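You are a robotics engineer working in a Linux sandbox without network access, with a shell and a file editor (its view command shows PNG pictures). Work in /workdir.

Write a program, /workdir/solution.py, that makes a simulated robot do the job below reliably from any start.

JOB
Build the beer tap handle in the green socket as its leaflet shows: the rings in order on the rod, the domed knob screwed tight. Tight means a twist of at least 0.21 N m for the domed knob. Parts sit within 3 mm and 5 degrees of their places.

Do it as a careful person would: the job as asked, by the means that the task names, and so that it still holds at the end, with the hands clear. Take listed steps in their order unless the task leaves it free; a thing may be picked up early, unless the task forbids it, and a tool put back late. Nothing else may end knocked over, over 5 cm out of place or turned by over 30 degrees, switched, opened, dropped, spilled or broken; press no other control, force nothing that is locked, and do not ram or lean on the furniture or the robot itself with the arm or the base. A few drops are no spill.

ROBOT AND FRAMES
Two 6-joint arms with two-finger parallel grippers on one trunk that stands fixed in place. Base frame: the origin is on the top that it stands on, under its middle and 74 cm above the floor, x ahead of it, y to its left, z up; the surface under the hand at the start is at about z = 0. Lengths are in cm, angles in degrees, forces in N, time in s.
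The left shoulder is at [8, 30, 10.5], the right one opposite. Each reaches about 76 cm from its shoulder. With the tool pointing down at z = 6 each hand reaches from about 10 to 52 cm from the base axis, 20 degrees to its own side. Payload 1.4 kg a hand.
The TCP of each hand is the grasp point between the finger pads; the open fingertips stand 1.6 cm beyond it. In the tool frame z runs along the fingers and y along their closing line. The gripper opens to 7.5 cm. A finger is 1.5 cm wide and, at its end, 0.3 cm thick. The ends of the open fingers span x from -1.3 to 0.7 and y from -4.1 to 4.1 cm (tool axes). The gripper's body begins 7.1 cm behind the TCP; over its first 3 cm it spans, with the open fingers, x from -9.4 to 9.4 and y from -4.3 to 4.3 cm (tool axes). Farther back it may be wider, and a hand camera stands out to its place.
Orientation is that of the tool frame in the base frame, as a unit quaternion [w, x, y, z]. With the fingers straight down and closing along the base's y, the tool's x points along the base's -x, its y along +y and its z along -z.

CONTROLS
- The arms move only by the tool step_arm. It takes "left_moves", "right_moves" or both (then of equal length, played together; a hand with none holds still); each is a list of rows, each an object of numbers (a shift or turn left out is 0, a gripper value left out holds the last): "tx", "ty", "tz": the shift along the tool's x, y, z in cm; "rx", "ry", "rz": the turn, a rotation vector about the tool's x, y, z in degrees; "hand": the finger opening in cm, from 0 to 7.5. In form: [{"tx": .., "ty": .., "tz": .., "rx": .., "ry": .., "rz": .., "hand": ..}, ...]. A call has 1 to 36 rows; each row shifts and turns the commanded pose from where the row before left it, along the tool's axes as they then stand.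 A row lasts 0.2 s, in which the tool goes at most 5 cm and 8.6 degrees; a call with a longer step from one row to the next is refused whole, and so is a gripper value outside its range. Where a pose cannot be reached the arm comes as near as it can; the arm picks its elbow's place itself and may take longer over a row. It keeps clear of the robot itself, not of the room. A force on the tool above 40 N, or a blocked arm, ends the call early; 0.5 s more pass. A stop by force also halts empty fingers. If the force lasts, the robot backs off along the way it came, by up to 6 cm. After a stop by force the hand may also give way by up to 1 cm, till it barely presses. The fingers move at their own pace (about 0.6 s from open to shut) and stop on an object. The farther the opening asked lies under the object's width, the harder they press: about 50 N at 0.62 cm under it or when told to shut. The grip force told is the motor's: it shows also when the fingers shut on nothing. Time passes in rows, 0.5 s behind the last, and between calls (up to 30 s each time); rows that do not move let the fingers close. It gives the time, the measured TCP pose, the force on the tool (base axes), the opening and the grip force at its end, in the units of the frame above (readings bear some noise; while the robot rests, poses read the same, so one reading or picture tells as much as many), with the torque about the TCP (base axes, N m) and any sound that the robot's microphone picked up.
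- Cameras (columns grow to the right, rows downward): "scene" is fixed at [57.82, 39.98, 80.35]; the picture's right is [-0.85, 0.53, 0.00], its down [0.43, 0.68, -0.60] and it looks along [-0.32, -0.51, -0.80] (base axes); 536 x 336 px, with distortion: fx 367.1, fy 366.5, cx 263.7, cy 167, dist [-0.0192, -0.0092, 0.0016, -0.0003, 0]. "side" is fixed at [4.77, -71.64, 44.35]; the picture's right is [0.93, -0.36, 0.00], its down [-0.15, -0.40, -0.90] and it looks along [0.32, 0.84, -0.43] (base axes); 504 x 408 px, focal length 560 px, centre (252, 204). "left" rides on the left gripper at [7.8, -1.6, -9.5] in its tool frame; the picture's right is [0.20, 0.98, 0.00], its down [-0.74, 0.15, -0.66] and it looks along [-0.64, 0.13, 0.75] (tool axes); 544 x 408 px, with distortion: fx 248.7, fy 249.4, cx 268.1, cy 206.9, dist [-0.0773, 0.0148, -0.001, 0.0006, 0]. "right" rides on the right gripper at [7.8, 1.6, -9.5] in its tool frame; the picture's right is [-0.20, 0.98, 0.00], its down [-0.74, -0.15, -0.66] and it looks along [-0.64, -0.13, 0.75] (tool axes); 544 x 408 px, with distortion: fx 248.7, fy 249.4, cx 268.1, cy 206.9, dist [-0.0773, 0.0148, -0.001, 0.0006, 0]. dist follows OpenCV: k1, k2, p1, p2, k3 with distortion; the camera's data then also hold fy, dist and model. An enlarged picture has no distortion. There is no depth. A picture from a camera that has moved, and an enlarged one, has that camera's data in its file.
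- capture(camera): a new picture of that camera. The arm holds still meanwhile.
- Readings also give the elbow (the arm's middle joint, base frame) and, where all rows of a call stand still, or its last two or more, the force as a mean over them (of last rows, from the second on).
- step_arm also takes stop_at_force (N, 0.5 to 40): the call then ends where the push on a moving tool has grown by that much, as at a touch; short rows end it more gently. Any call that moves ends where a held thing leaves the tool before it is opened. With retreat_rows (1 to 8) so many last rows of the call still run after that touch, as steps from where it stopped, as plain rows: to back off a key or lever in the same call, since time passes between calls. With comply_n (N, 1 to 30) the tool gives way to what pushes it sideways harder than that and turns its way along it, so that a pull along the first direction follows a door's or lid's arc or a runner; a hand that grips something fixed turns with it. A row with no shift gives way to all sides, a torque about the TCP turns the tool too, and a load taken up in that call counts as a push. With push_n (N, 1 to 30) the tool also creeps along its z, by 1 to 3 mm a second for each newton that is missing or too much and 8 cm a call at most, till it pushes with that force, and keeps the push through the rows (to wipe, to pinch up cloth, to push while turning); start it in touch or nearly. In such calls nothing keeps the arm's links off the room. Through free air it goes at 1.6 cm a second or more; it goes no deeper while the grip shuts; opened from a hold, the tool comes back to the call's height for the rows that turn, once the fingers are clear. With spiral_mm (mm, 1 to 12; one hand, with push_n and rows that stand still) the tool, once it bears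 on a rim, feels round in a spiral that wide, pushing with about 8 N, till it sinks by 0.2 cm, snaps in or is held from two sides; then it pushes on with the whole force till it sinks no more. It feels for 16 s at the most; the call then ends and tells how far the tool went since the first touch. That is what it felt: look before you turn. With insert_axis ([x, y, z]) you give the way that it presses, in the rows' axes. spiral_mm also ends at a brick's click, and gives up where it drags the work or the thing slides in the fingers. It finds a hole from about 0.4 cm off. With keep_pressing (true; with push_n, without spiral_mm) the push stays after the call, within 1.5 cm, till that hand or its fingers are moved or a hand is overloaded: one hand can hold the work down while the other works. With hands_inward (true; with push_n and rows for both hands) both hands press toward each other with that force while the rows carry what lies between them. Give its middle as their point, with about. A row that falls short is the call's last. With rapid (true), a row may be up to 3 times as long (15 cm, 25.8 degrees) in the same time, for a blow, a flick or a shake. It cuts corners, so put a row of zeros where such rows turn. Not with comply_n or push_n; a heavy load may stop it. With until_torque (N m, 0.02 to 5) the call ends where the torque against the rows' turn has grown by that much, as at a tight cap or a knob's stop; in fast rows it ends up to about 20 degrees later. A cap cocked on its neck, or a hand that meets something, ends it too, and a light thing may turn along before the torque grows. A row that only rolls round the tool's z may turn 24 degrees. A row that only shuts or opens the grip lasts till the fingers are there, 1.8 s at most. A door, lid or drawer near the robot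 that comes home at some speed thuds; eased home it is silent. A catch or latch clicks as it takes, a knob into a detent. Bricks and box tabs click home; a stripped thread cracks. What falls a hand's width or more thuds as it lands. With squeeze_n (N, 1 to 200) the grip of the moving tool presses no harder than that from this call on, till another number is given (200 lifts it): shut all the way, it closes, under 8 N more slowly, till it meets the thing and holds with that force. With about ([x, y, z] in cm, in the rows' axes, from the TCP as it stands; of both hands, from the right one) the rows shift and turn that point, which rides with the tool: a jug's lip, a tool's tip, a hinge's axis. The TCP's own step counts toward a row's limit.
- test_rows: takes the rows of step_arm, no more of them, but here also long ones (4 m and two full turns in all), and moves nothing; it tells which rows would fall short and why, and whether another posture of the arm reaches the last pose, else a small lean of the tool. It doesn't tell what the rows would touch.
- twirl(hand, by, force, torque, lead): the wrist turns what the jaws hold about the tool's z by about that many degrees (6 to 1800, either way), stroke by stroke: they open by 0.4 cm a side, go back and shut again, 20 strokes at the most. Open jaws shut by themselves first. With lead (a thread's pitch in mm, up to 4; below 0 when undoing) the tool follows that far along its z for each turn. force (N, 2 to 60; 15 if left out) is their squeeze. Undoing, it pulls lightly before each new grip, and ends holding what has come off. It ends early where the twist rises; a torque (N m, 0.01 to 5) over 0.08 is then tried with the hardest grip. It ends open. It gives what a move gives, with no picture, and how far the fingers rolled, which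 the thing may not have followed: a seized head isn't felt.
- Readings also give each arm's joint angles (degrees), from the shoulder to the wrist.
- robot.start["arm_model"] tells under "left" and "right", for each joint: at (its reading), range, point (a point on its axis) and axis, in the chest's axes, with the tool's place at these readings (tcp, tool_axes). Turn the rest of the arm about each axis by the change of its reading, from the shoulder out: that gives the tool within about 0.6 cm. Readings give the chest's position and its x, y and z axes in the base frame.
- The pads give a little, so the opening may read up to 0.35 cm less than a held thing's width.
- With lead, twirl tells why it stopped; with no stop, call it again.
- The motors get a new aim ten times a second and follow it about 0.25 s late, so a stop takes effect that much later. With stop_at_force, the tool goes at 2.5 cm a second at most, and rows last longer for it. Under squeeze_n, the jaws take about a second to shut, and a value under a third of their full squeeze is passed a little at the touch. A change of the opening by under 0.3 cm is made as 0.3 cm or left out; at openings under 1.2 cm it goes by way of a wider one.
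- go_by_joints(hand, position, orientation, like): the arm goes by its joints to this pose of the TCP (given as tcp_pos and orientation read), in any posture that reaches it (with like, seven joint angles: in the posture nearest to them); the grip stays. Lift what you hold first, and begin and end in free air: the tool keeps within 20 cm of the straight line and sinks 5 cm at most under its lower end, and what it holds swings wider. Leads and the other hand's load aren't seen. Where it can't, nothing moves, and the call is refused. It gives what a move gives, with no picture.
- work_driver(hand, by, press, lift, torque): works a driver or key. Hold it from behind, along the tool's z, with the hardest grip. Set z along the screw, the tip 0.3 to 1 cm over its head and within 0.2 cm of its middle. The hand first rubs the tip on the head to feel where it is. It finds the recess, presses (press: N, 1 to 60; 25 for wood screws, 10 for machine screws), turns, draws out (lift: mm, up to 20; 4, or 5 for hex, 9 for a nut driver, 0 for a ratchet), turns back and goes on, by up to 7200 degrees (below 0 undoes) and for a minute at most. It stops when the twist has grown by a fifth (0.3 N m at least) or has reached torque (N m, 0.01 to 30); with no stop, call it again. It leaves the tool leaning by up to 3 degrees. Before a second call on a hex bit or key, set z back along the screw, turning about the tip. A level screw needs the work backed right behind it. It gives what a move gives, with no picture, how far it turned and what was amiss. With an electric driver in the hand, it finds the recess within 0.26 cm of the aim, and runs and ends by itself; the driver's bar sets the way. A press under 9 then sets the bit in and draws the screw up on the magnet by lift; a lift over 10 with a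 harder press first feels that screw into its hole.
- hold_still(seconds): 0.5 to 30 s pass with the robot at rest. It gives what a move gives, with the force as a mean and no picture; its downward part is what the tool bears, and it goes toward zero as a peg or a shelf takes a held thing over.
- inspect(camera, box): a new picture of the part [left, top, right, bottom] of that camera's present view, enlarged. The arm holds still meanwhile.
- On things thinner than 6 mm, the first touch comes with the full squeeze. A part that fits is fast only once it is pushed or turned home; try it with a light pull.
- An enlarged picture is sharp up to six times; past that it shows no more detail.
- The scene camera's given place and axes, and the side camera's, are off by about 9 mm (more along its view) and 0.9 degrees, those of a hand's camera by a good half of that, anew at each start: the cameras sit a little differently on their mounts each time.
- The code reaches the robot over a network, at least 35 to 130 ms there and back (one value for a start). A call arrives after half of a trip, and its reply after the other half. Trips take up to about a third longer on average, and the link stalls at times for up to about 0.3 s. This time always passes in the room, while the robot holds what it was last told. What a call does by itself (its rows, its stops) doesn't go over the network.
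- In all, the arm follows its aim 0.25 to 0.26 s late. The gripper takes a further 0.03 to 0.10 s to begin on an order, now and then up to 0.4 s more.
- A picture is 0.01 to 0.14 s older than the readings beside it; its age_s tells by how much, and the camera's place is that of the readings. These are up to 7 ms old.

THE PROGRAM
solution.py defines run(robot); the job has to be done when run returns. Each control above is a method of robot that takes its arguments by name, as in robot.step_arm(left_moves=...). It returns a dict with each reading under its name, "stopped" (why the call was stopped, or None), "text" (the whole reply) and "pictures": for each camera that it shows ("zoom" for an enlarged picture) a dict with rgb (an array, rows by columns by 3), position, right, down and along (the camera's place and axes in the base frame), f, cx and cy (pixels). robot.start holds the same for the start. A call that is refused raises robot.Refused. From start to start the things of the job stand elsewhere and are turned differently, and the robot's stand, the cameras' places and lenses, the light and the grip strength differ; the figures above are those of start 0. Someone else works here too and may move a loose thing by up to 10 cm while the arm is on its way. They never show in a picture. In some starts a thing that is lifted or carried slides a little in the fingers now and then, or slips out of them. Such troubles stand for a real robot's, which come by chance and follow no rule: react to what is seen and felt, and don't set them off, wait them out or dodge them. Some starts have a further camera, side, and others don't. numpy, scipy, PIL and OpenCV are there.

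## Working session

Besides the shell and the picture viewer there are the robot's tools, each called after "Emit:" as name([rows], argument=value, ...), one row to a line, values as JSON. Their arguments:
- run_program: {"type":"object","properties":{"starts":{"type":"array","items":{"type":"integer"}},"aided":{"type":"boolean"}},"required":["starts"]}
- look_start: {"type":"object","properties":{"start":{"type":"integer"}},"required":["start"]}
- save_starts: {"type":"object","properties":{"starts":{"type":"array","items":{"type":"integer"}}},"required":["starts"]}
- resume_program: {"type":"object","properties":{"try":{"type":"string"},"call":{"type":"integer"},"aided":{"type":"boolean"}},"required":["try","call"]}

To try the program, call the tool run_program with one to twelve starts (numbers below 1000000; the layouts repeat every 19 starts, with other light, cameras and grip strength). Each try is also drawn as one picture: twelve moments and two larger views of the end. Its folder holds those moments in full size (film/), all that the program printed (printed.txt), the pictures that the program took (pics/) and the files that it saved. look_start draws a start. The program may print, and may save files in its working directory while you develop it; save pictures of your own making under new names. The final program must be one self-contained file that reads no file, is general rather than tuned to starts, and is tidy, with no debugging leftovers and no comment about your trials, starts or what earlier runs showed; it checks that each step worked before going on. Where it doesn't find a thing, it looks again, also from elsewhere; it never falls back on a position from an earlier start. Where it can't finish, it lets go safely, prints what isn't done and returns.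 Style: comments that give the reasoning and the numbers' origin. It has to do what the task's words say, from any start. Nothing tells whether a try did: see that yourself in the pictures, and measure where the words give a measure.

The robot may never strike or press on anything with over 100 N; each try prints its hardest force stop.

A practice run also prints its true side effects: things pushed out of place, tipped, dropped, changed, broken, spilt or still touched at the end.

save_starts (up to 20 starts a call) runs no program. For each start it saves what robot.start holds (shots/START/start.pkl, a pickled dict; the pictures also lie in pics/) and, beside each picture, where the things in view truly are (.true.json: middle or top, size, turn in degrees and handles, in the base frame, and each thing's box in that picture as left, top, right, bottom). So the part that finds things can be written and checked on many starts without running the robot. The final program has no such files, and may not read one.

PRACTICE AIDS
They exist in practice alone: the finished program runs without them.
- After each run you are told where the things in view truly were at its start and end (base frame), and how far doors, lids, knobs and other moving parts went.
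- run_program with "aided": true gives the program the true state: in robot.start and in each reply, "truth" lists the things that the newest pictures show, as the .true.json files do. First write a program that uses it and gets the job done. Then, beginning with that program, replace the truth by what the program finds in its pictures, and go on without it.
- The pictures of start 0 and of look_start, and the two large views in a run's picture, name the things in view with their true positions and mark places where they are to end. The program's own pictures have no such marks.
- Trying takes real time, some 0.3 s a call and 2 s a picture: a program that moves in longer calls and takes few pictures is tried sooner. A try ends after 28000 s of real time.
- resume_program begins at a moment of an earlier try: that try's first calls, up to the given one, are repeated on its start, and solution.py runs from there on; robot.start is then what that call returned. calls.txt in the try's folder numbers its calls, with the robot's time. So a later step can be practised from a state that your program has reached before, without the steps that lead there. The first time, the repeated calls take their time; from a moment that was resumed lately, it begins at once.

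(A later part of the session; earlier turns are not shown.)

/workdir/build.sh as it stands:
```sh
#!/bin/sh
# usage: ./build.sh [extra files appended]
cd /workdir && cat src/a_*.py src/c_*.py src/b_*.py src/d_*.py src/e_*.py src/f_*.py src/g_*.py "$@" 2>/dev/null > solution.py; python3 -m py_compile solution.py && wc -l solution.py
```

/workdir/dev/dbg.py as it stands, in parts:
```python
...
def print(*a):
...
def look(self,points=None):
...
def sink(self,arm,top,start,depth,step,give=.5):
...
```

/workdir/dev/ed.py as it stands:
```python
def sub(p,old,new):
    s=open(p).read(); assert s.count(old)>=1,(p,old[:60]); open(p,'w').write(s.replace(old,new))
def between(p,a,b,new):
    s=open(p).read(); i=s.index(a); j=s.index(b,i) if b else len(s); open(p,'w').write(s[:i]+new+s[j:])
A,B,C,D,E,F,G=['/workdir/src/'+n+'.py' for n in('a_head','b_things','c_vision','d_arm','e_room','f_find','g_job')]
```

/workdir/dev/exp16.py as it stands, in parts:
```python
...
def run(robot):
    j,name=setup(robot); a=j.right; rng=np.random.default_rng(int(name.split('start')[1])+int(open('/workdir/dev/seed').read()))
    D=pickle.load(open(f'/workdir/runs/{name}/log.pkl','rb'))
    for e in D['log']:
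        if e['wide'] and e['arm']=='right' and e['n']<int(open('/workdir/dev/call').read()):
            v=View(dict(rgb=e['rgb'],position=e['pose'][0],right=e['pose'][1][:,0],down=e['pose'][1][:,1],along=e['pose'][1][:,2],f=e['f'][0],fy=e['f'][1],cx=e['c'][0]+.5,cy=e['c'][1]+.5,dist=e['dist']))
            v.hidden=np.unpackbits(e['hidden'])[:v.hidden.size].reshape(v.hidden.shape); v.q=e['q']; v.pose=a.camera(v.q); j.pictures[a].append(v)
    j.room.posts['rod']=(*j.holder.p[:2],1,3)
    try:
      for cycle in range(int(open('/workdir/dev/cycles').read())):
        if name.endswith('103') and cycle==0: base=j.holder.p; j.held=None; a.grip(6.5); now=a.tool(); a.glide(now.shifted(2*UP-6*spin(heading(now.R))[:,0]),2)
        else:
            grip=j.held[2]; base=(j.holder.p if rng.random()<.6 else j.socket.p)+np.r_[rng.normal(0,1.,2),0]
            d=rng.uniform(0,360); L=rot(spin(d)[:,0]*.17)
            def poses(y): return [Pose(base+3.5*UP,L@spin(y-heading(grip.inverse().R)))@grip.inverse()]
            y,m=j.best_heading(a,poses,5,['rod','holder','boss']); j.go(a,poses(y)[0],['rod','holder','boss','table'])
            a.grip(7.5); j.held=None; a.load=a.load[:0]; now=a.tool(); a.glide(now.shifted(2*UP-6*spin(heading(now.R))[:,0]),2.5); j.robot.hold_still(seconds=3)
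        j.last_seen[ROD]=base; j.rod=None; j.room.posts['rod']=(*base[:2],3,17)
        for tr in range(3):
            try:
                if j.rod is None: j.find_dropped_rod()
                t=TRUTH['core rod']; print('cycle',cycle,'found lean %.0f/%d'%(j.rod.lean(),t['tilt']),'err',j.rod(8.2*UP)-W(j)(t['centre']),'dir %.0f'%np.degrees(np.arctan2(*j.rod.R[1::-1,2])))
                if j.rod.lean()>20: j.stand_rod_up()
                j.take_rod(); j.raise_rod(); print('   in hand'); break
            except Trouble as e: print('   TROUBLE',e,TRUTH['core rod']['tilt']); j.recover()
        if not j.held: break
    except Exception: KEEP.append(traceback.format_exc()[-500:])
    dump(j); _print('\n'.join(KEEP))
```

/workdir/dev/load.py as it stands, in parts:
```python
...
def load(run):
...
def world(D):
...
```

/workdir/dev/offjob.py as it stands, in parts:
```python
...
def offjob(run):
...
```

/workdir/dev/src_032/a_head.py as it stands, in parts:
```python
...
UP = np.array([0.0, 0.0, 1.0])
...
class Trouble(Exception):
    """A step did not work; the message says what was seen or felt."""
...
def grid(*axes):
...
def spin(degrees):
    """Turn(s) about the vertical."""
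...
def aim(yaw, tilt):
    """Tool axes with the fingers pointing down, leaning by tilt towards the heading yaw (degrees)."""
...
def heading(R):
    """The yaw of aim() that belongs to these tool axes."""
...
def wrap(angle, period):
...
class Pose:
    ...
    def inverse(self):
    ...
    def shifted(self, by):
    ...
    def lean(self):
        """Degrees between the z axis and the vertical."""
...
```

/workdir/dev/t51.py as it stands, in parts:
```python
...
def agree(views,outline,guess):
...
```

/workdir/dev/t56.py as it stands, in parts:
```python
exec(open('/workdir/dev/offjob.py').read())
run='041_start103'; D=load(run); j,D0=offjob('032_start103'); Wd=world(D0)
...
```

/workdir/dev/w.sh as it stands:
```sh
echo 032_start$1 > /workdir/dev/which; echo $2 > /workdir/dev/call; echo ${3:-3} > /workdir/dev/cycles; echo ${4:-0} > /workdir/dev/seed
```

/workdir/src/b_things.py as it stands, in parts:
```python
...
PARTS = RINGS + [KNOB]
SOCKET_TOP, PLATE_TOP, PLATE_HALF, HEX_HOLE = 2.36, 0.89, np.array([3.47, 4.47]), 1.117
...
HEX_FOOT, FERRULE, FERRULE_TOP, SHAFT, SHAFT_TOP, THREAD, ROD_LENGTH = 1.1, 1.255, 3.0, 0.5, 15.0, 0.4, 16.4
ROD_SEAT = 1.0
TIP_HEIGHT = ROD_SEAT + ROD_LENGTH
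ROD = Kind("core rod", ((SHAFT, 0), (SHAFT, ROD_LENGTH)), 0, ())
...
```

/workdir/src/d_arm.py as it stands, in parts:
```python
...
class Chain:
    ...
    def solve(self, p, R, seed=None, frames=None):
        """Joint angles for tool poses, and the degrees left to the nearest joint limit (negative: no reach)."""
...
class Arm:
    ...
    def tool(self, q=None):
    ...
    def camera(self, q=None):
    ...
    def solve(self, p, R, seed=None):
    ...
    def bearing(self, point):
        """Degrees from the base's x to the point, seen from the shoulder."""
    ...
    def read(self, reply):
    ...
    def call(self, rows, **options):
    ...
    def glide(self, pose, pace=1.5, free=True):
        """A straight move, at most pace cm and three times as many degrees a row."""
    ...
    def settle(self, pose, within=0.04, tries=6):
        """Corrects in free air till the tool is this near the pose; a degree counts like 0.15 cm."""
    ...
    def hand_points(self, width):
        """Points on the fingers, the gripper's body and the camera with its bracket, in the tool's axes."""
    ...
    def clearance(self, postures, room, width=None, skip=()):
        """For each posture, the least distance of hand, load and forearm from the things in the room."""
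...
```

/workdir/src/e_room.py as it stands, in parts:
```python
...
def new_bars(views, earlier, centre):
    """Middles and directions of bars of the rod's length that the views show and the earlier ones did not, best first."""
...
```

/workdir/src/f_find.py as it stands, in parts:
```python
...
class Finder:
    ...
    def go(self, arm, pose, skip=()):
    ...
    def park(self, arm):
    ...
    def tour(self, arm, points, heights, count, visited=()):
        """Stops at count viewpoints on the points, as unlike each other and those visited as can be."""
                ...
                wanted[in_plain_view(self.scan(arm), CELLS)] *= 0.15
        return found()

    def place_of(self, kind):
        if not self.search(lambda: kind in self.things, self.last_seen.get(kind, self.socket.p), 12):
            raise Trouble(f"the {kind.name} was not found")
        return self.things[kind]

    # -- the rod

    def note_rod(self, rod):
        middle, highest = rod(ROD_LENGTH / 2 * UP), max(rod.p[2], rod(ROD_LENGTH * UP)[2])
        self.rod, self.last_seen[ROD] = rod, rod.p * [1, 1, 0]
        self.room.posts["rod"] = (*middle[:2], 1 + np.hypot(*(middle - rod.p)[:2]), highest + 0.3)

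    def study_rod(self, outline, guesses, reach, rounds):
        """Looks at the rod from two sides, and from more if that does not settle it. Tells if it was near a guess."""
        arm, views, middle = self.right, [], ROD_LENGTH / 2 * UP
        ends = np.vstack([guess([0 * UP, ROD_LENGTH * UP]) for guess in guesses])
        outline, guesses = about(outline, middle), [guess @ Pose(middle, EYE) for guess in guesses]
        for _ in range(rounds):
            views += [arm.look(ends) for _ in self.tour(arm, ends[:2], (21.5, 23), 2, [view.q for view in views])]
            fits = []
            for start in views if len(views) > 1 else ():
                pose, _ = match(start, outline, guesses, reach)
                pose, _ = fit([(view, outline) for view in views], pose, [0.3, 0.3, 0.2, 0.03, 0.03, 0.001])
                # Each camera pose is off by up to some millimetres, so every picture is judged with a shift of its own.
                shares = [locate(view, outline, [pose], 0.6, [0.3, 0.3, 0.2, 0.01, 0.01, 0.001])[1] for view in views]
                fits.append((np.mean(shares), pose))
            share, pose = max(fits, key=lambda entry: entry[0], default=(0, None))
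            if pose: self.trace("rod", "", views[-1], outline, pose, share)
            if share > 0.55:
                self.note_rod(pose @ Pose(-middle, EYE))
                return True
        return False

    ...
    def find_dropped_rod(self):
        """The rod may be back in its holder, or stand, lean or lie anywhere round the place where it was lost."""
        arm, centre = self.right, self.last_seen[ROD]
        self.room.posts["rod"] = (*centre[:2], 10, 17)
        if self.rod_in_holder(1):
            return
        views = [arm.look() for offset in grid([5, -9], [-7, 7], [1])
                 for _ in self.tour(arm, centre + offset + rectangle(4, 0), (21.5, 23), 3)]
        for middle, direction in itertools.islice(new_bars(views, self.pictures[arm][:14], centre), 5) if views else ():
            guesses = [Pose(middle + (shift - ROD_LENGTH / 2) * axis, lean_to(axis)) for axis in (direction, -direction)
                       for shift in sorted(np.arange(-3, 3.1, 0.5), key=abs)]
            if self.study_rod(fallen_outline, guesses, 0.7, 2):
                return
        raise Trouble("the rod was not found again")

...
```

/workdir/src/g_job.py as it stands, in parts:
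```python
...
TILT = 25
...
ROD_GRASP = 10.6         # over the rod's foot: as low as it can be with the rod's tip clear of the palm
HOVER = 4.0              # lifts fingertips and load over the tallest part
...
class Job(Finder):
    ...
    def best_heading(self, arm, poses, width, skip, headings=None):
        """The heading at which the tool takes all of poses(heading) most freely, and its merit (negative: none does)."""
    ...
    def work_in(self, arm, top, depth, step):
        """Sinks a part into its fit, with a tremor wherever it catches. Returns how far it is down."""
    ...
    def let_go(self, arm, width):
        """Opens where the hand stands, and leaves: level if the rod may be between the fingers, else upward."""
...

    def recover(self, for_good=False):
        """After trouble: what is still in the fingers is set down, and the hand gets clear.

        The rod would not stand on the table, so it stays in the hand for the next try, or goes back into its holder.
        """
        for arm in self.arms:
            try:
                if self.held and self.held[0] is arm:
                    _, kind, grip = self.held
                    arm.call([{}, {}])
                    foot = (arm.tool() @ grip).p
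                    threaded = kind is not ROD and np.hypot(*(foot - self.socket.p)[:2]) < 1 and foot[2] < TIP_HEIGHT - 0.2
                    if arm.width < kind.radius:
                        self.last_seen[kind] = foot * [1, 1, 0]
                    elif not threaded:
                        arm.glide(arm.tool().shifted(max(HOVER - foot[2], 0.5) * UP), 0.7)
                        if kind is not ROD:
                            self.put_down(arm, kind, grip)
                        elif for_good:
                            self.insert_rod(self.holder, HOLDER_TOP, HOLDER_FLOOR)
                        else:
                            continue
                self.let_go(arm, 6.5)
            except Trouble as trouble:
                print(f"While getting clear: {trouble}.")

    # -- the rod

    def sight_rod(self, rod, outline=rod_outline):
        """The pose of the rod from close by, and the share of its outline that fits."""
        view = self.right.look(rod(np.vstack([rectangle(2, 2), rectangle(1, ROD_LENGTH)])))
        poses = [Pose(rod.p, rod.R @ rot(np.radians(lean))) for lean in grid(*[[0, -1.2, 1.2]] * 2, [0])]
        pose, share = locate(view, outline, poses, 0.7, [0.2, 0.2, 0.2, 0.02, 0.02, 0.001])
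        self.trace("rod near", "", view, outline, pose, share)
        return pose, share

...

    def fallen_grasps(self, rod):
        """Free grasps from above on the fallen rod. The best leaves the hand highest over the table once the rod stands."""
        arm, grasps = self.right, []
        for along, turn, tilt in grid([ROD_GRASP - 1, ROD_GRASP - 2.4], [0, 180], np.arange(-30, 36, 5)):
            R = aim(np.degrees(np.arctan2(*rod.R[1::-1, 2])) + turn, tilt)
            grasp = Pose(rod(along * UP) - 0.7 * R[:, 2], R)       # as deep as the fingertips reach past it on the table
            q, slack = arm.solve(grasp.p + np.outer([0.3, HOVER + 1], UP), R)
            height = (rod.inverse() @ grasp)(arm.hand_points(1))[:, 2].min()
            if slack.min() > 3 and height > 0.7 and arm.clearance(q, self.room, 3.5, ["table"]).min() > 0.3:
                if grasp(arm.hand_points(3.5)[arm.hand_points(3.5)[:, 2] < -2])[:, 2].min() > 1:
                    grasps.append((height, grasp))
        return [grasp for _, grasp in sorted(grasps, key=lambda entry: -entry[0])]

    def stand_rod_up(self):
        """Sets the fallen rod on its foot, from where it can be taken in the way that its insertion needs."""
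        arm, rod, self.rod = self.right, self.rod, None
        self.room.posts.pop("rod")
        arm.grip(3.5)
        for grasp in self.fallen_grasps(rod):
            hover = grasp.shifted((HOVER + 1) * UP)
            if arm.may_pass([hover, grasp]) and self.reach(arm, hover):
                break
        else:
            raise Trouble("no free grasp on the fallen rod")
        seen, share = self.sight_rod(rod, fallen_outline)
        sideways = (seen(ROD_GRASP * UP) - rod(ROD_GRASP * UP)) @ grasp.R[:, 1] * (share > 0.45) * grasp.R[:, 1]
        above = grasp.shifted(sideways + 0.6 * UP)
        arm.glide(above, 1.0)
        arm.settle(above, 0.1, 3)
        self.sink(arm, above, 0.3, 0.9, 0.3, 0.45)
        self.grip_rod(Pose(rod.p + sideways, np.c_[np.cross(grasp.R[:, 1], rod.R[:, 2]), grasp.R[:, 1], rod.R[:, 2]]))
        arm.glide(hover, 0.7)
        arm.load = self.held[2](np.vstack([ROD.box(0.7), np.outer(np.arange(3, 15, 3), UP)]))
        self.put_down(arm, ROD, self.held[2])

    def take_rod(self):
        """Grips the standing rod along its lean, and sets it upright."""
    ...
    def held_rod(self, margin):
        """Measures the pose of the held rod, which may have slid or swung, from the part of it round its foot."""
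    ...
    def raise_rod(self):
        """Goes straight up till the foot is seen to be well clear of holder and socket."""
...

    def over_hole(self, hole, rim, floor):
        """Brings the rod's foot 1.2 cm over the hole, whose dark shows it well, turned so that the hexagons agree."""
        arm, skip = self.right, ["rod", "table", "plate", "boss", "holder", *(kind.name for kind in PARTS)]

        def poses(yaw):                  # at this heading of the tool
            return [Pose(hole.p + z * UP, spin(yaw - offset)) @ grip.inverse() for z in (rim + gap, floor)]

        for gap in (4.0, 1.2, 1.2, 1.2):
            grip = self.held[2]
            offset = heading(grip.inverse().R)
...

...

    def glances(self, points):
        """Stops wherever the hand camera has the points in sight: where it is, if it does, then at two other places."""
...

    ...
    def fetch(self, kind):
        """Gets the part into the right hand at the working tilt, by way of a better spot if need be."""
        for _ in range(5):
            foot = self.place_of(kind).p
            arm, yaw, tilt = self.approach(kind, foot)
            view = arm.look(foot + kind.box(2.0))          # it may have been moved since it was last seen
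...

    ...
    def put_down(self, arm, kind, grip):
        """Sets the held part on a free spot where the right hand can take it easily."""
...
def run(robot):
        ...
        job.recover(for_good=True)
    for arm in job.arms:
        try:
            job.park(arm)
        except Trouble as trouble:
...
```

View /workdir/pics/a.png

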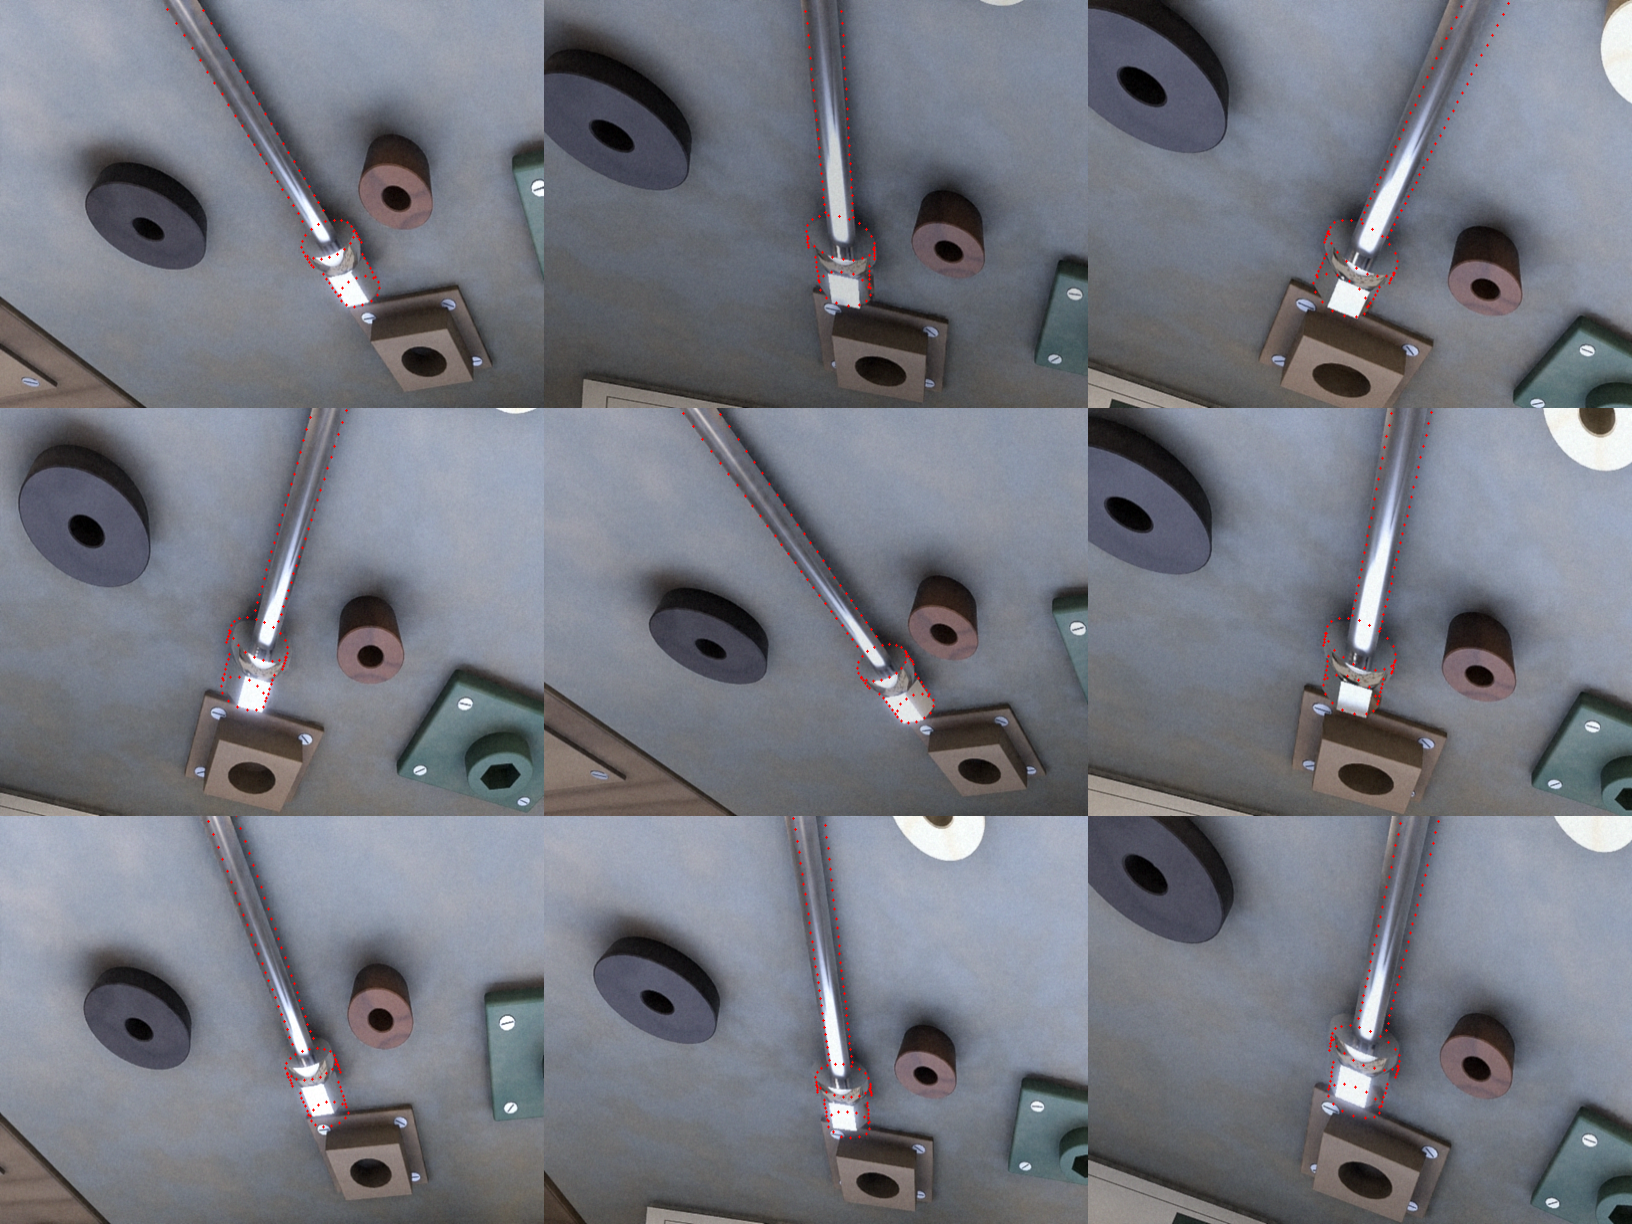

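```bash
cd /workdir && cat > /tmp/e1.py <<'E'
exec(open('/workdir/dev/ed.py').read())
sub(F,'''        ends = np.vstack([guess([0 * UP, ROD_LENGTH * UP]) for guess in guesses])
''','''        ends, box = guesses[0]([0 * UP, ROD_LENGTH * UP]), guesses[0](grid([-3, 3], [-3, 3], [-1, ROD_LENGTH + 1]))
''')
sub(F,'''views += [arm.look(ends) for _ in self.tour(arm, ends[:2], (21.5, 23), 2, [view.q for view in views])]''',
'''views += [arm.look(box) for _ in self.tour(arm, ends, (21.5, 23), 2, [view.q for view in views])]''')
sub(F,'''        arm, centre = self.right, self.last_seen[ROD]
        self.room.posts["rod"] = (*centre[:2], 10, 17)
''','''        arm, centre = self.right, self.last_seen[ROD]
        place = arm.tool().p
        arm.glide(Pose(np.r_[place[:2], 22], aim(arm.bearing(place), 25)))       # straight up, out of its way
        self.room.posts["rod"] = (*centre[:2], 10, 17)
''')
sub(F,"grid([5, -9], [-7, 7], [1])","grid([5, -6, -15], [-7, 7], [1])")
sub(F,"np.arange(-3, 3.1, 0.5), key=abs","np.arange(-6, 6.1, 0.5), key=abs")
between(G,'    def recover(self','    # -- the rod\n','''    def recover(self, for_good=False):
        """After trouble: what is still in the fingers is set down, and the hand gets clear.

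        The rod stands on the table only just, so it stays in the hand while there is another try.
        """
        for arm in self.arms:
            try:
                if self.held and self.held[0] is arm:
                    _, kind, grip = self.held
                    arm.call([{}, {}])
                    foot = (arm.tool() @ grip).p
                    threaded = kind is not ROD and np.hypot(*(foot - self.socket.p)[:2]) < 1 and foot[2] < TIP_HEIGHT - 0.2
                    if arm.width < kind.radius:
                        self.last_seen[kind] = foot * [1, 1, 0]
                    elif not threaded:
                        arm.glide(arm.tool().shifted(max(HOVER - foot[2], 0.5) * UP), 0.7)
                        if kind is ROD and not for_good:
                            continue
                        self.put_down(arm, kind, grip)
                self.let_go(arm, 6.5)
            except Trouble as trouble:
                print(f"While getting clear: {trouble}.")

    def leave(self):
        """Parks the arms. Something for which no spot was found is lowered till it touches, and let go there."""
        for arm in self.arms:
            try:
                if self.held and self.held[0] is arm:
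                    self.sink(arm, arm.tool(), 0, arm.tool().p[2], 0.5)
                    self.let_go(arm, 6.5)
                self.park(arm)
            except Trouble as trouble:
                print(f"While parking: {trouble}.")

''')
between(G,'    for arm in job.arms:\n        try:\n            job.park','','    job.leave()\n')
between(G,'    def fallen_grasps','        self.room.posts.pop("rod")','''    def fallen_grasps(self, rod):
        """Free grasps from above on the fallen rod. The best leaves the hand highest over the table once the rod stands."""
        arm, grasps = self.right, []
        hand = arm.hand_points(3.5)
        for along, turn, tilt in grid([ROD_GRASP - 1, ROD_GRASP - 2.4], [0, 180], np.arange(-30, 36, 5)):
            R = aim(np.degrees(np.arctan2(*rod.R[1::-1, 2])) + turn, tilt)
            grasp = Pose(rod(along * UP) - 0.7 * R[:, 2], R)       # as deep as the fingertips reach past it on the table
            q, slack = arm.solve(grasp.p + np.outer([0.3, HOVER + 1], UP), R)
            height = (rod.inverse() @ grasp)(hand)[:, 2].min()
            clear = arm.clearance(q, self.room, 3.5, ["table"]).min() > 0.3 and grasp(hand[hand[:, 2] < -2])[:, 2].min() > 1
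            if slack.min() > 3 and height > 0.7 and clear:
                grasps.append((height, grasp))
        return [grasp for _, grasp in sorted(grasps, key=lambda entry: -entry[0])]

    def lift_fallen_rod(self):
        arm, rod, self.rod = self.right, self.rod, None
''')
sub(G,'''        self.put_down(arm, ROD, self.held[2])

''','''
''')
between(G,'    def over_hole','    def glances','''    def over_hole(self):
        """Brings the rod's foot 1.2 cm over the hole, whose dark shows it well, turned so that the hexagons agree."""
        arm, hole = self.right, self.socket
        skip = ["rod", "table", "plate", "boss", "holder", *(kind.name for kind in PARTS)]

        def poses(yaw):                  # at this heading of the tool
            return [Pose(hole.p + z * UP, spin(yaw - offset)) @ grip.inverse() for z in (SOCKET_TOP + gap, ROD_SEAT)]

        for gap in (4.0, 1.2, 1.2, 1.2):
            grip = self.held[2]
            offset = heading(grip.inverse().R)
            yaw, merit = self.best_heading(arm, poses, 5, skip, hole.yaw() + offset + np.arange(-180, 180, 60))
            if merit < 0:
                raise Trouble("no free way to hold the rod over the hole")
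            self.go(arm, poses(yaw)[0], skip if gap < 2 else ["rod"])
            arm.settle(poses(yaw)[0], 0.1, 3)
            rod = self.held_rod(2 if gap < 2 else 3.5)
            if np.linalg.norm(rod.p - hole((SOCKET_TOP + 1.2) * UP)) < 0.6 and abs(wrap(rod.yaw() - hole.yaw(), 60)) < 10:
                return rod
        raise Trouble("the rod does not stay put in the fingers")

    def insert_rod(self):
        arm, hole, depth = self.right, self.socket, SOCKET_TOP + 0.3 - ROD_SEAT
        for attempt in range(5):
            self.raise_rod()
            yaw = self.over_hole().yaw()
            off = self.random.normal(0, min(attempt, 2) / 2, 3)        # in case the picture misleads alike each time
            yaw += 3 * off[2] - wrap(yaw - hole.yaw(), 60)
            top = Pose(hole.p + [0.07 * off[0], 0.07 * off[1], SOCKET_TOP + 0.3], spin(yaw)) @ self.held[2].inverse()
            arm.glide(top, 0.6)
            arm.settle(top)
            if self.work_in(arm, top, depth + 0.6, 0.3) > depth - 0.4:
                self.room.posts["rod"], self.last_seen[ROD] = (*hole.p[:2], 0.6, TIP_HEIGHT), hole.p
                return self.let_go(arm, 6.5)
        raise Trouble("the rod's foot does not enter the hole")

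    def set_rod(self, _):
        if not self.held and self.rod is None:
            self.find_dropped_rod()
        if not self.held and self.rod.lean() > 20:
            self.lift_fallen_rod()
        if self.held and self.held[2].R[2, 2] > -np.cos(np.radians(TILT + 20)):
            self.put_down(*self.held)    # held across the fingers it cannot go in; once on its foot, it is taken anew
        if not self.held:
            self.take_rod()
        self.insert_rod()

''')
sub(G,'''        """Gets the part into the right hand at the working tilt, by way of a better spot if need be."""
''','''        """Gets the part into the right hand at the working tilt, by way of a better spot if need be."""
        if self.held:
            raise Trouble("a hand is not empty")
''')
sub('/workdir/dev/exp16.py',"if j.rod.lean()>20: j.stand_rod_up()","if j.rod.lean()>20: j.lift_fallen_rod(); j.put_down(*j.held)")
E
python3 /tmp/e1.py && cat dev/dbg.py | head -90 && grep -n "stand_rod_up\|over_hole\|insert_rod" dev/dbg.py dev/res.py dev/exp14.py
```

```text
# ======================= development only
import pickle, time, traceback
np.set_printoptions(precision=2,suppress=True,linewidth=170)
LOG=[]; TRUTH={}; NOTE=['']; JOB=[]; LINES=[]; KEEP=[]
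_print=print
def log(*a): LINES.append(' '.join(str(x) for x in a))
def print(*a):
    t=f'[{JOB[0].robot.n} {JOB[0].robot.t:.0f}s] '+' '.join(str(x) for x in a); log('>>>',t); KEEP.append(t)
def _truth(r):
    for t in r.get('truth') or []:
        if t['name'] not in('leaflet','pale slat'): TRUTH[t['name']]=t
class Spy:
    def __init__(s,robot): s._r=robot; s.start=robot.start; s.Refused=robot.Refused; s.n=0; s.t=0; _truth(robot.start); s.rod0=TRUTH.get('core rod')
    def __getattr__(s,name):
        f=getattr(s._r,name)
        def g(**k):
            r=f(**k); s.n+=1; _truth(r); s.t=r.get('time',s.t)
            for key in r:
                if 'sound' in key and r[key]: log('SOUND',s.n,r[key])
            for l in r['text'].split('\n'):
                if 'sound' in l.lower() or 'thud' in l or 'crack' in l: log('SOUND',s.n,l[:150])
            if r.get('stopped'): log('STOP',s.n,r['stopped'])
            return r
        return g
_look=Arm.look
def look(self,points=None):
    v=_look(self,points)
    LOG.append(dict(kind='view',n=self.robot.n,arm=self.name,wide=points is None,q=v.q,pose=(v.pose.p,v.pose.R),tool=(self.tool().p,self.tool().R),f=v.f,c=v.centre,dist=v.dist,rgb=v.rgb,hidden=np.packbits(v.hidden),width=self.width,truth=dict(TRUTH),note=NOTE[0]))
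    v.entry=LOG[-1]; v.entry['i']=len(LOG)-1
    return v
Arm.look=look
def dump(job):
    S=None if job.socket is None else (job.socket.p,job.socket.R)
    pickle.dump(dict(log=LOG,socket=S,posts=job.room.posts,map=None if job.room.map is None else np.float16(job.room.map),start={k:v for k,v in job.robot.start.items()},arms={a.name:dict(errors=a.errors,tcp=a.tcp_in_camera,sightings=[(q,p.p,p.R,m) for q,p,m in a.sightings]) for a in job.arms}),open('log.pkl','wb'))
    open('trace.txt','w').write('\n'.join(LINES)+'\n')
def W(job):
    S0=(np.round((np.array(job.robot.rod0['centre'])-[3,3,0])/5)*5+[3-5.5,3+12,0])*[1,1,0]
    return job.socket@Pose(-S0,EYE)
def trace(self,what,name,view,outline,pose,share,odd=None):
    if odd is not None and share-.04*odd<.45 and len(self.loose)>1 and sys._getframe(2).f_code.co_name!='fetch': return
    view.entry.setdefault('fits',[]).append((what,name,placed(outline,view,pose)[0],(pose.p,pose.R),share)); view.entry['note']=what+' '+name
    txt=f'[{self.robot.n} v{view.entry["i"]} {view.entry["arm"][0]}] {what} {name[:5]} {share:.2f} lean {pose.lean():.1f} yaw {pose.yaw():.0f}'+('' if odd is None else f' odd {odd:.1f}')
    if self.socket is not None: txt+=' at %s'%(pose.p-self.socket.p)
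    if TRUTH and self.socket is not None:
        if name in TRUTH and what!='tip':
            t=TRUTH[name]; txt+=' err %s t%d'%(pose(UP*t['size'][2]/2)-W(self)(t['centre']),t['tilt'])
        elif what[:3] in('rod','foo'):
            t=TRUTH['core rod']; mid={'rod':0,'foot':8.2-ROD_GRASP}.get(what,8.2); txt+=' err %s t%d yawerr %.1f'%(pose(mid*UP)-W(self)(t['centre']),t['tilt'],wrap(pose.yaw()-self.socket.yaw()-t['yaw']-90,60))
    log(txt)
import sys
Finder.trace=trace
def trace_knob(self,h,t): log(f'[{self.robot.n}] knob h {h:.2f} T {t:.2f} F {self.right.force} w {self.right.width}')
Job.trace_knob=trace_knob
_sink=Job.sink
def sink(self,arm,top,start,depth,step,give=.5):
    r=_sink(self,arm,top,start,depth,step,give); log(f'   sink {r:.2f} of {start:.2f}..{depth:.2f} F{arm.force}'); return r
Job.sink=sink
_init=Job.__init__
def init(self,robot): _init(self,robot); JOB.append(self)
Job.__init__=init
def _wrap(name):
    f=getattr(Job,name)
    def g(self,*a,**k):
        log(f'[{self.robot.n} {self.robot.t:.0f}s] -- {name}',*[getattr(x,'name',None) or (round(float(x)) if np.isscalar(x) else '') for x in a]); return f(self,*a,**k)
    setattr(Job,name,g)
for _n in ('calibrate','search','rod_in_holder','find_dropped_rod','study_rod','stand_rod_up','take_rod','raise_rod','pick','put_down','recover','chart'): _wrap(_n)
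_run=run
def run(robot):
    try: _run(Spy(robot))
    except Exception: KEEP.append(traceback.format_exc()[-700:]); log(traceback.format_exc())
    finally:
        dump(JOB[0]); _print('\n'.join(KEEP),'cpu %.0f'%time.process_time())
dev/dbg.py:67:for _n in ('calibrate','search','rod_in_holder','find_dropped_rod','study_rod','stand_rod_up','take_rod','raise_rod','pick','put_down','recover','chart'): _wrap(_n)
```

```bash
cd /workdir && cat > /tmp/e1.py <<'E'
exec(open('/workdir/dev/ed.py').read())
sub(G,"if self.held and self.held[2].R[2, 2] > -np.cos(np.radians(TILT + 20)):","if self.held and Pose(UP, aim(0, TILT) @ self.held[2].R).lean() > 18:")
sub('/workdir/dev/dbg.py',"'stand_rod_up'","'lift_fallen_rod'")
E
python3 /tmp/e1.py && ./build.sh dev/dbg.py dev/res.py dev/exp16.py; sh dev/w.sh 97 81 4 0
```

```text
1905 solution.py
```

Emit:
resume_program(try="032_start97", call=81, aided=true)

```text
start 97: the program ran to its end; ended at 359 s after 231 calls; force stops 0; side effects: none; picture: runs/042_start97/film.png
truly, at the start (base frame, cm): core rod middle [38.0, -22.0, 8.6], turned -70.0 degrees; brown foot ring middle [20.4, -12.1, 1.1], turned 127.0 degrees; pale ring middle [28.6, -25.6, 0.8], turned 122.0 degrees; red cone ring middle [35.9, 11.0, 1.2], turned 153.0 degrees; black ring middle [20.7, -20.1, 0.8], turned 113.0 degrees; label barrel middle [41.9, -6.7, 1.5], turned -32.0 degrees; oak shoulder ring middle [18.9, 1.1, 0.8], turned -123.0 degrees; domed knob middle [31.2, 3.0, 1.6], turned -37.0 degrees; wide green sleeve middle [36.5, 24.0, 3.8], turned 90.0 degrees; red sleeve middle [29.5, 33.0, 3.8], turned 90.0 degrees; black thumb nut middle [32.5, 46.0, 12.5], turned -90.0 degrees; clamp washer middle [32.5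, 46.0, 10.7], turned 90.0 degrees; worn sleeve middle [32.5, 46.0, 6.2], turned 90.0 degrees; leaflet middle [56.9, 46.0, 13.3], turned -90.0 degrees; pale slat middle [16.9, -45.5, 2.3], turned 0.0 degrees; handle peg middle [34.0, -58.3, 3.2], turned -90.0 degrees
truly, at the end (base frame, cm): core rod middle [24.7, -22.0, 0.9], turned 0.0 degrees; brown foot ring middle [22.8, -18.0, 1.1], turned 145.0 degrees; pale ring middle [28.3, -26.6, 0.8], turned 119.0 degrees; red cone ring middle [35.9, 11.0, 1.2], turned 153.0 degrees; black ring middle [20.3, -20.2, 0.8], turned 115.0 degrees; label barrel middle [41.9, -6.7, 1.5], turned -32.0 degrees; oak shoulder ring middle [18.9, 1.1, 0.8], turned -123.0 degrees; domed knob middle [31.2, 3.0, 1.6], turned -37.0 degrees; black thumb nut middle [32.5, 46.0, 12.5], turned -90.0 degrees; clamp washer middle [32.5, 46.0, 10.7], turned 90.0 degrees; red sleeve middle [29.5, 33.0, 3.8], turned 90.0 degrees; worn sleeve middle [32.5, 46.0, 6.2], turned 90.0 degrees; wide green sleeve middle [36.5, 24.0, 3.8], turned 90.0 degrees; leaflet middle [56.9, 46.0, 13.3], turned -90.0 degrees; pale slat middle [16.9, -45.5, 2.3], turned 0.0 degrees; leaflet middle [57.6, -1.2, 13.3], turned -91.0 degrees
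[77 179s]    TROUBLE the rod was not found again 94
[152 272s]    TROUBLE the rod was not found again 94
[227 355s]    TROUBLE the rod was not found again 94
```

```bash
cd /workdir && cat runs/042_start97/trace.txt | head -50; cat > dev/t57.py <<'E'
# rank of candidates + sheet of wide views; usage: t57.py run group
exec(open('/workdir/dev/offjob.py').read())
run=sys.argv[1].replace('_','_start'); D=load(run); j,D0=offjob('032_'+run[4:]); Wd=world(D0)
V=D['views']
old=[v for v in D0['views'] if v.e['wide'] and v.e['arm']=='right' and v.e['n']<80][:14]
for v in old: v.pose=j.right.camera(v.q)
groups=[[]]
for i,v in enumerate(V):
    if v.e['wide']: groups[-1].append(i)
    elif groups[-1]: groups.append([])
groups=[g for g in groups if len(g)>4]; print(groups)
c=np.r_[D['posts']['holder'][:2],0]
for g in groups:
    tr=Wd(V[g[-1]].e['truth']['core rod']['centre']); print('true',tr)
    for m,d in itertools.islice(new_bars([V[i] for i in g],old,c),5): print(g[0],m,d,m-tr)
g=groups[int(sys.argv[2])]; ims=[cv2.resize(V[i].rgb,(408,306)) for i in g]
while len(ims)%4: ims.append(0*ims[0])
cv2.imwrite('pics/a.png',np.vstack([np.hstack(ims[i:i+4]) for i in range(0,len(ims),4)])[...,::-1])
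E
python3 dev/t57.py 042_97 0
```

```text
[4 98s] -- find_dropped_rod
[5 99s] -- rod_in_holder 1
[5 99s] -- study_rod   0 1
[9 v1 r] rod  0.23 lean 12.4 yaw -0 at [  7.42 -11.53   8.22] err [14.69  0.79  7.32] t94 yawerr 27.3
[39 138s] -- study_rod   1 2
[43 v18 r] rod  0.42 lean 104.9 yaw 13 at [ -7.62 -12.5    1.22] err [-0.35 -0.18  0.32] t94 yawerr -20.0
[47 v20 r] rod  0.40 lean 104.3 yaw 13 at [ -7.51 -12.38   1.06] err [-0.24 -0.06  0.16] t94 yawerr -19.6
[47 150s] -- study_rod   1 2
[51 v22 r] rod  0.44 lean 113.6 yaw 23 at [ -8.57 -13.38   2.35] err [-1.3  -1.05  1.45] t94 yawerr -9.3
[55 v24 r] rod  0.43 lean 112.8 yaw 22 at [ -8.36 -13.85   2.22] err [-1.09 -1.52  1.32] t94 yawerr -10.1
[55 158s] -- study_rod   1 2
[59 v26 r] rod  0.35 lean 33.4 yaw -4 at [ -8.12 -10.65   1.45] err [-0.85  1.67  0.55] t94 yawerr 23.7
[63 v28 r] rod  0.33 lean 33.3 yaw -4 at [ -8.18 -10.68   1.57] err [-0.9   1.64  0.67] t94 yawerr 23.7
[63 166s] -- study_rod   1 2
[69 v31 r] rod  0.31 lean 140.7 yaw 91 at [-12.88 -12.39   9.8 ] err [-5.6  -0.06  8.9 ] t94 yawerr -1.8
[69 172s] -- study_rod   1 2
[73 v33 r] rod  0.35 lean 136.7 yaw 68 at [ -7.46 -16.88   0.78] err [-0.18 -4.55 -0.12] t94 yawerr -24.4
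[77 v35 r] rod  0.34 lean 43.2 yaw 8 at [ -7.4  -16.84   0.68] err [-0.13 -4.51 -0.22] t94 yawerr -24.2
>>> [77 179s]    TROUBLE the rod was not found again 94
[77 179s] -- recover
[81 184s] -- find_dropped_rod
[82 187s] -- rod_in_holder 1
[82 187s] -- study_rod   0 1
[86 v37 r] rod  0.24 lean 16.3 yaw -0 at [  7.63 -11.37   8.25] err [14.9   0.95  7.35] t94 yawerr 27.3
[116 229s] -- study_rod   1 2
[120 v54 r] rod  0.39 lean 104.7 yaw 15 at [ -7.78 -12.06   1.48] err [-0.51  0.27  0.58] t94 yawerr -17.4
[124 v56 r] rod  0.36 lean 104.8 yaw 15 at [ -7.85 -12.07   1.5 ] err [-0.57  0.26  0.6 ] t94 yawerr -17.1
[124 240s] -- study_rod   1 2
[128 v58 r] rod  0.46 lean 36.6 yaw -2 at [ -7.62 -11.34   0.88] err [-0.34  0.98 -0.02] t94 yawerr 25.4
[132 v60 r] rod  0.42 lean 36.2 yaw -2 at [ -7.63 -11.33   1.16] err [-0.36  0.99  0.26] t94 yawerr 25.4
[132 248s] -- study_rod   1 2
[136 v62 r] rod  0.44 lean 114.4 yaw 29 at [ -8.71 -13.76   1.9 ] err [-1.44 -1.43  1.  ] t94 yawerr -3.5
[136 v62 r] rod  0.44 lean 114.4 yaw 29 at [ -8.71 -13.76   1.9 ] err [-1.44 -1.43  1.  ] t94 yawerr -3.5
[136 253s] -- study_rod   1 2
[140 v64 r] rod  0.44 lean 42.0 yaw 8 at [ -7.3  -16.18   0.3 ] err [-0.03 -3.85 -0.6 ] t94 yawerr -24.3
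[144 v66 r] rod  0.43 lean 42.1 yaw 8 at [ -7.14 -15.98   0.37] err [ 0.13 -3.65 -0.53] t94 yawerr -24.3
[144 260s] -- study_rod   1 2
[148 v68 r] rod  0.25 lean 58.1 yaw -14 at [ 3.25 -0.3   8.48] err [10.52 12.03  7.58] t94 yawerr 13.2
[152 v70 r] rod  0.24 lean 57.6 yaw -14 at [7.01 0.47 5.95] err [14.28 12.79  5.05] t94 yawerr 13.9
>>> [152 272s]    TROUBLE the rod was not found again 94
[152 272s] -- recover
[156 276s] -- find_dropped_rod
[157 278s] -- rod_in_holder 1
[157 278s] -- study_rod   0 1
[161 v72 r] rod  0.13 lean 14.5 yaw -1 at [  6.94 -10.4    8.26] err [14.22  1.92  7.36] t94 yawerr 26.7
[191 316s] -- study_rod   1 2
[195 v89 r] rod  0.45 lean 90.1 yaw 0 at [ -7.31 -12.43   0.88] err [-0.03 -0.1  -0.02] t94 yawerr 27.9
[199 v91 r] rod  0.49 lean 91.1 yaw 0 at [ -7.35 -12.43   0.94] err [-0.08 -0.1   0.04] t94 yawerr 27.8
[199 326s] -- study_rod   1 2
[203 v93 r] rod  0.40 lean 116.6 yaw 32 at [ -8.82 -13.93   2.53] err [-1.55 -1.6   1.63] t94 yawerr -0.6
[[2, 3, 4, 5, 6, 7, 8, 9, 10, 11, 12, 13, 14, 15, 16], [38, 39, 40, 41, 42, 43, 44, 45, 46, 47, 48, 49, 50, 51, 52], [73, 74, 75, 76, 77, 78, 79, 80, 81, 82, 83, 84, 85, 86, 87]]
true [ 25.05 -21.81   0.9 ]
2 [ 25.11 -22.28   0.91] [ 0.11 -0.98 -0.14] [ 0.05 -0.47  0.01]
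2 [ 24.29 -22.37   2.37] [ 0.16 -0.96 -0.22] [-0.77 -0.56  1.47]
2 [ 21.77 -21.42   6.5 ] [-0.5  -0.17  0.85] [-3.28  0.39  5.6 ]
2 [ 22.49 -19.61   5.55] [ 0.48  0.43 -0.77] [-2.56  2.2   4.65]
2 [ 23.49 -23.57   3.75] [ 0.32 -0.8  -0.51] [-1.57 -1.76  2.85]
true [ 25.05 -21.81   0.9 ]
38 [ 25.11 -21.79   0.88] [ 0.17 -0.97 -0.18] [ 0.06  0.03 -0.02]
38 [ 23.87 -22.41   2.74] [ 0.27 -0.9  -0.36] [-1.18 -0.6   1.84]
38 [ 22.52 -21.52   4.39] [-0.44  0.69  0.58] [-2.54  0.29  3.49]
38 [ 21.77 -22.25   5.7 ] [-0.56  0.3   0.77] [-3.28 -0.44  4.8 ]
38 [59.1  -2.57  5.24] [-0.83 -0.42  0.36] [34.05 19.24  4.34]
true [ 25.05 -21.81   0.9 ]
73 [ 24.64 -21.74   1.85] [ 0.07  1.   -0.08] [-0.41  0.07  0.95]
73 [ 25.4  -21.74   0.46] [-0.06  0.99  0.12] [ 0.35  0.08 -0.44]
73 [ 21.57 -21.65   5.81] [-0.6  -0.21  0.78] [-3.48  0.16  4.91]
73 [ 21.77 -18.75   5.7 ] [-0.62 -0.17  0.77] [-3.28  3.06  4.8 ]
73 [ 22.61 -23.04   3.99] [-0.46  0.7   0.55] [-2.44 -1.23  3.09]
```

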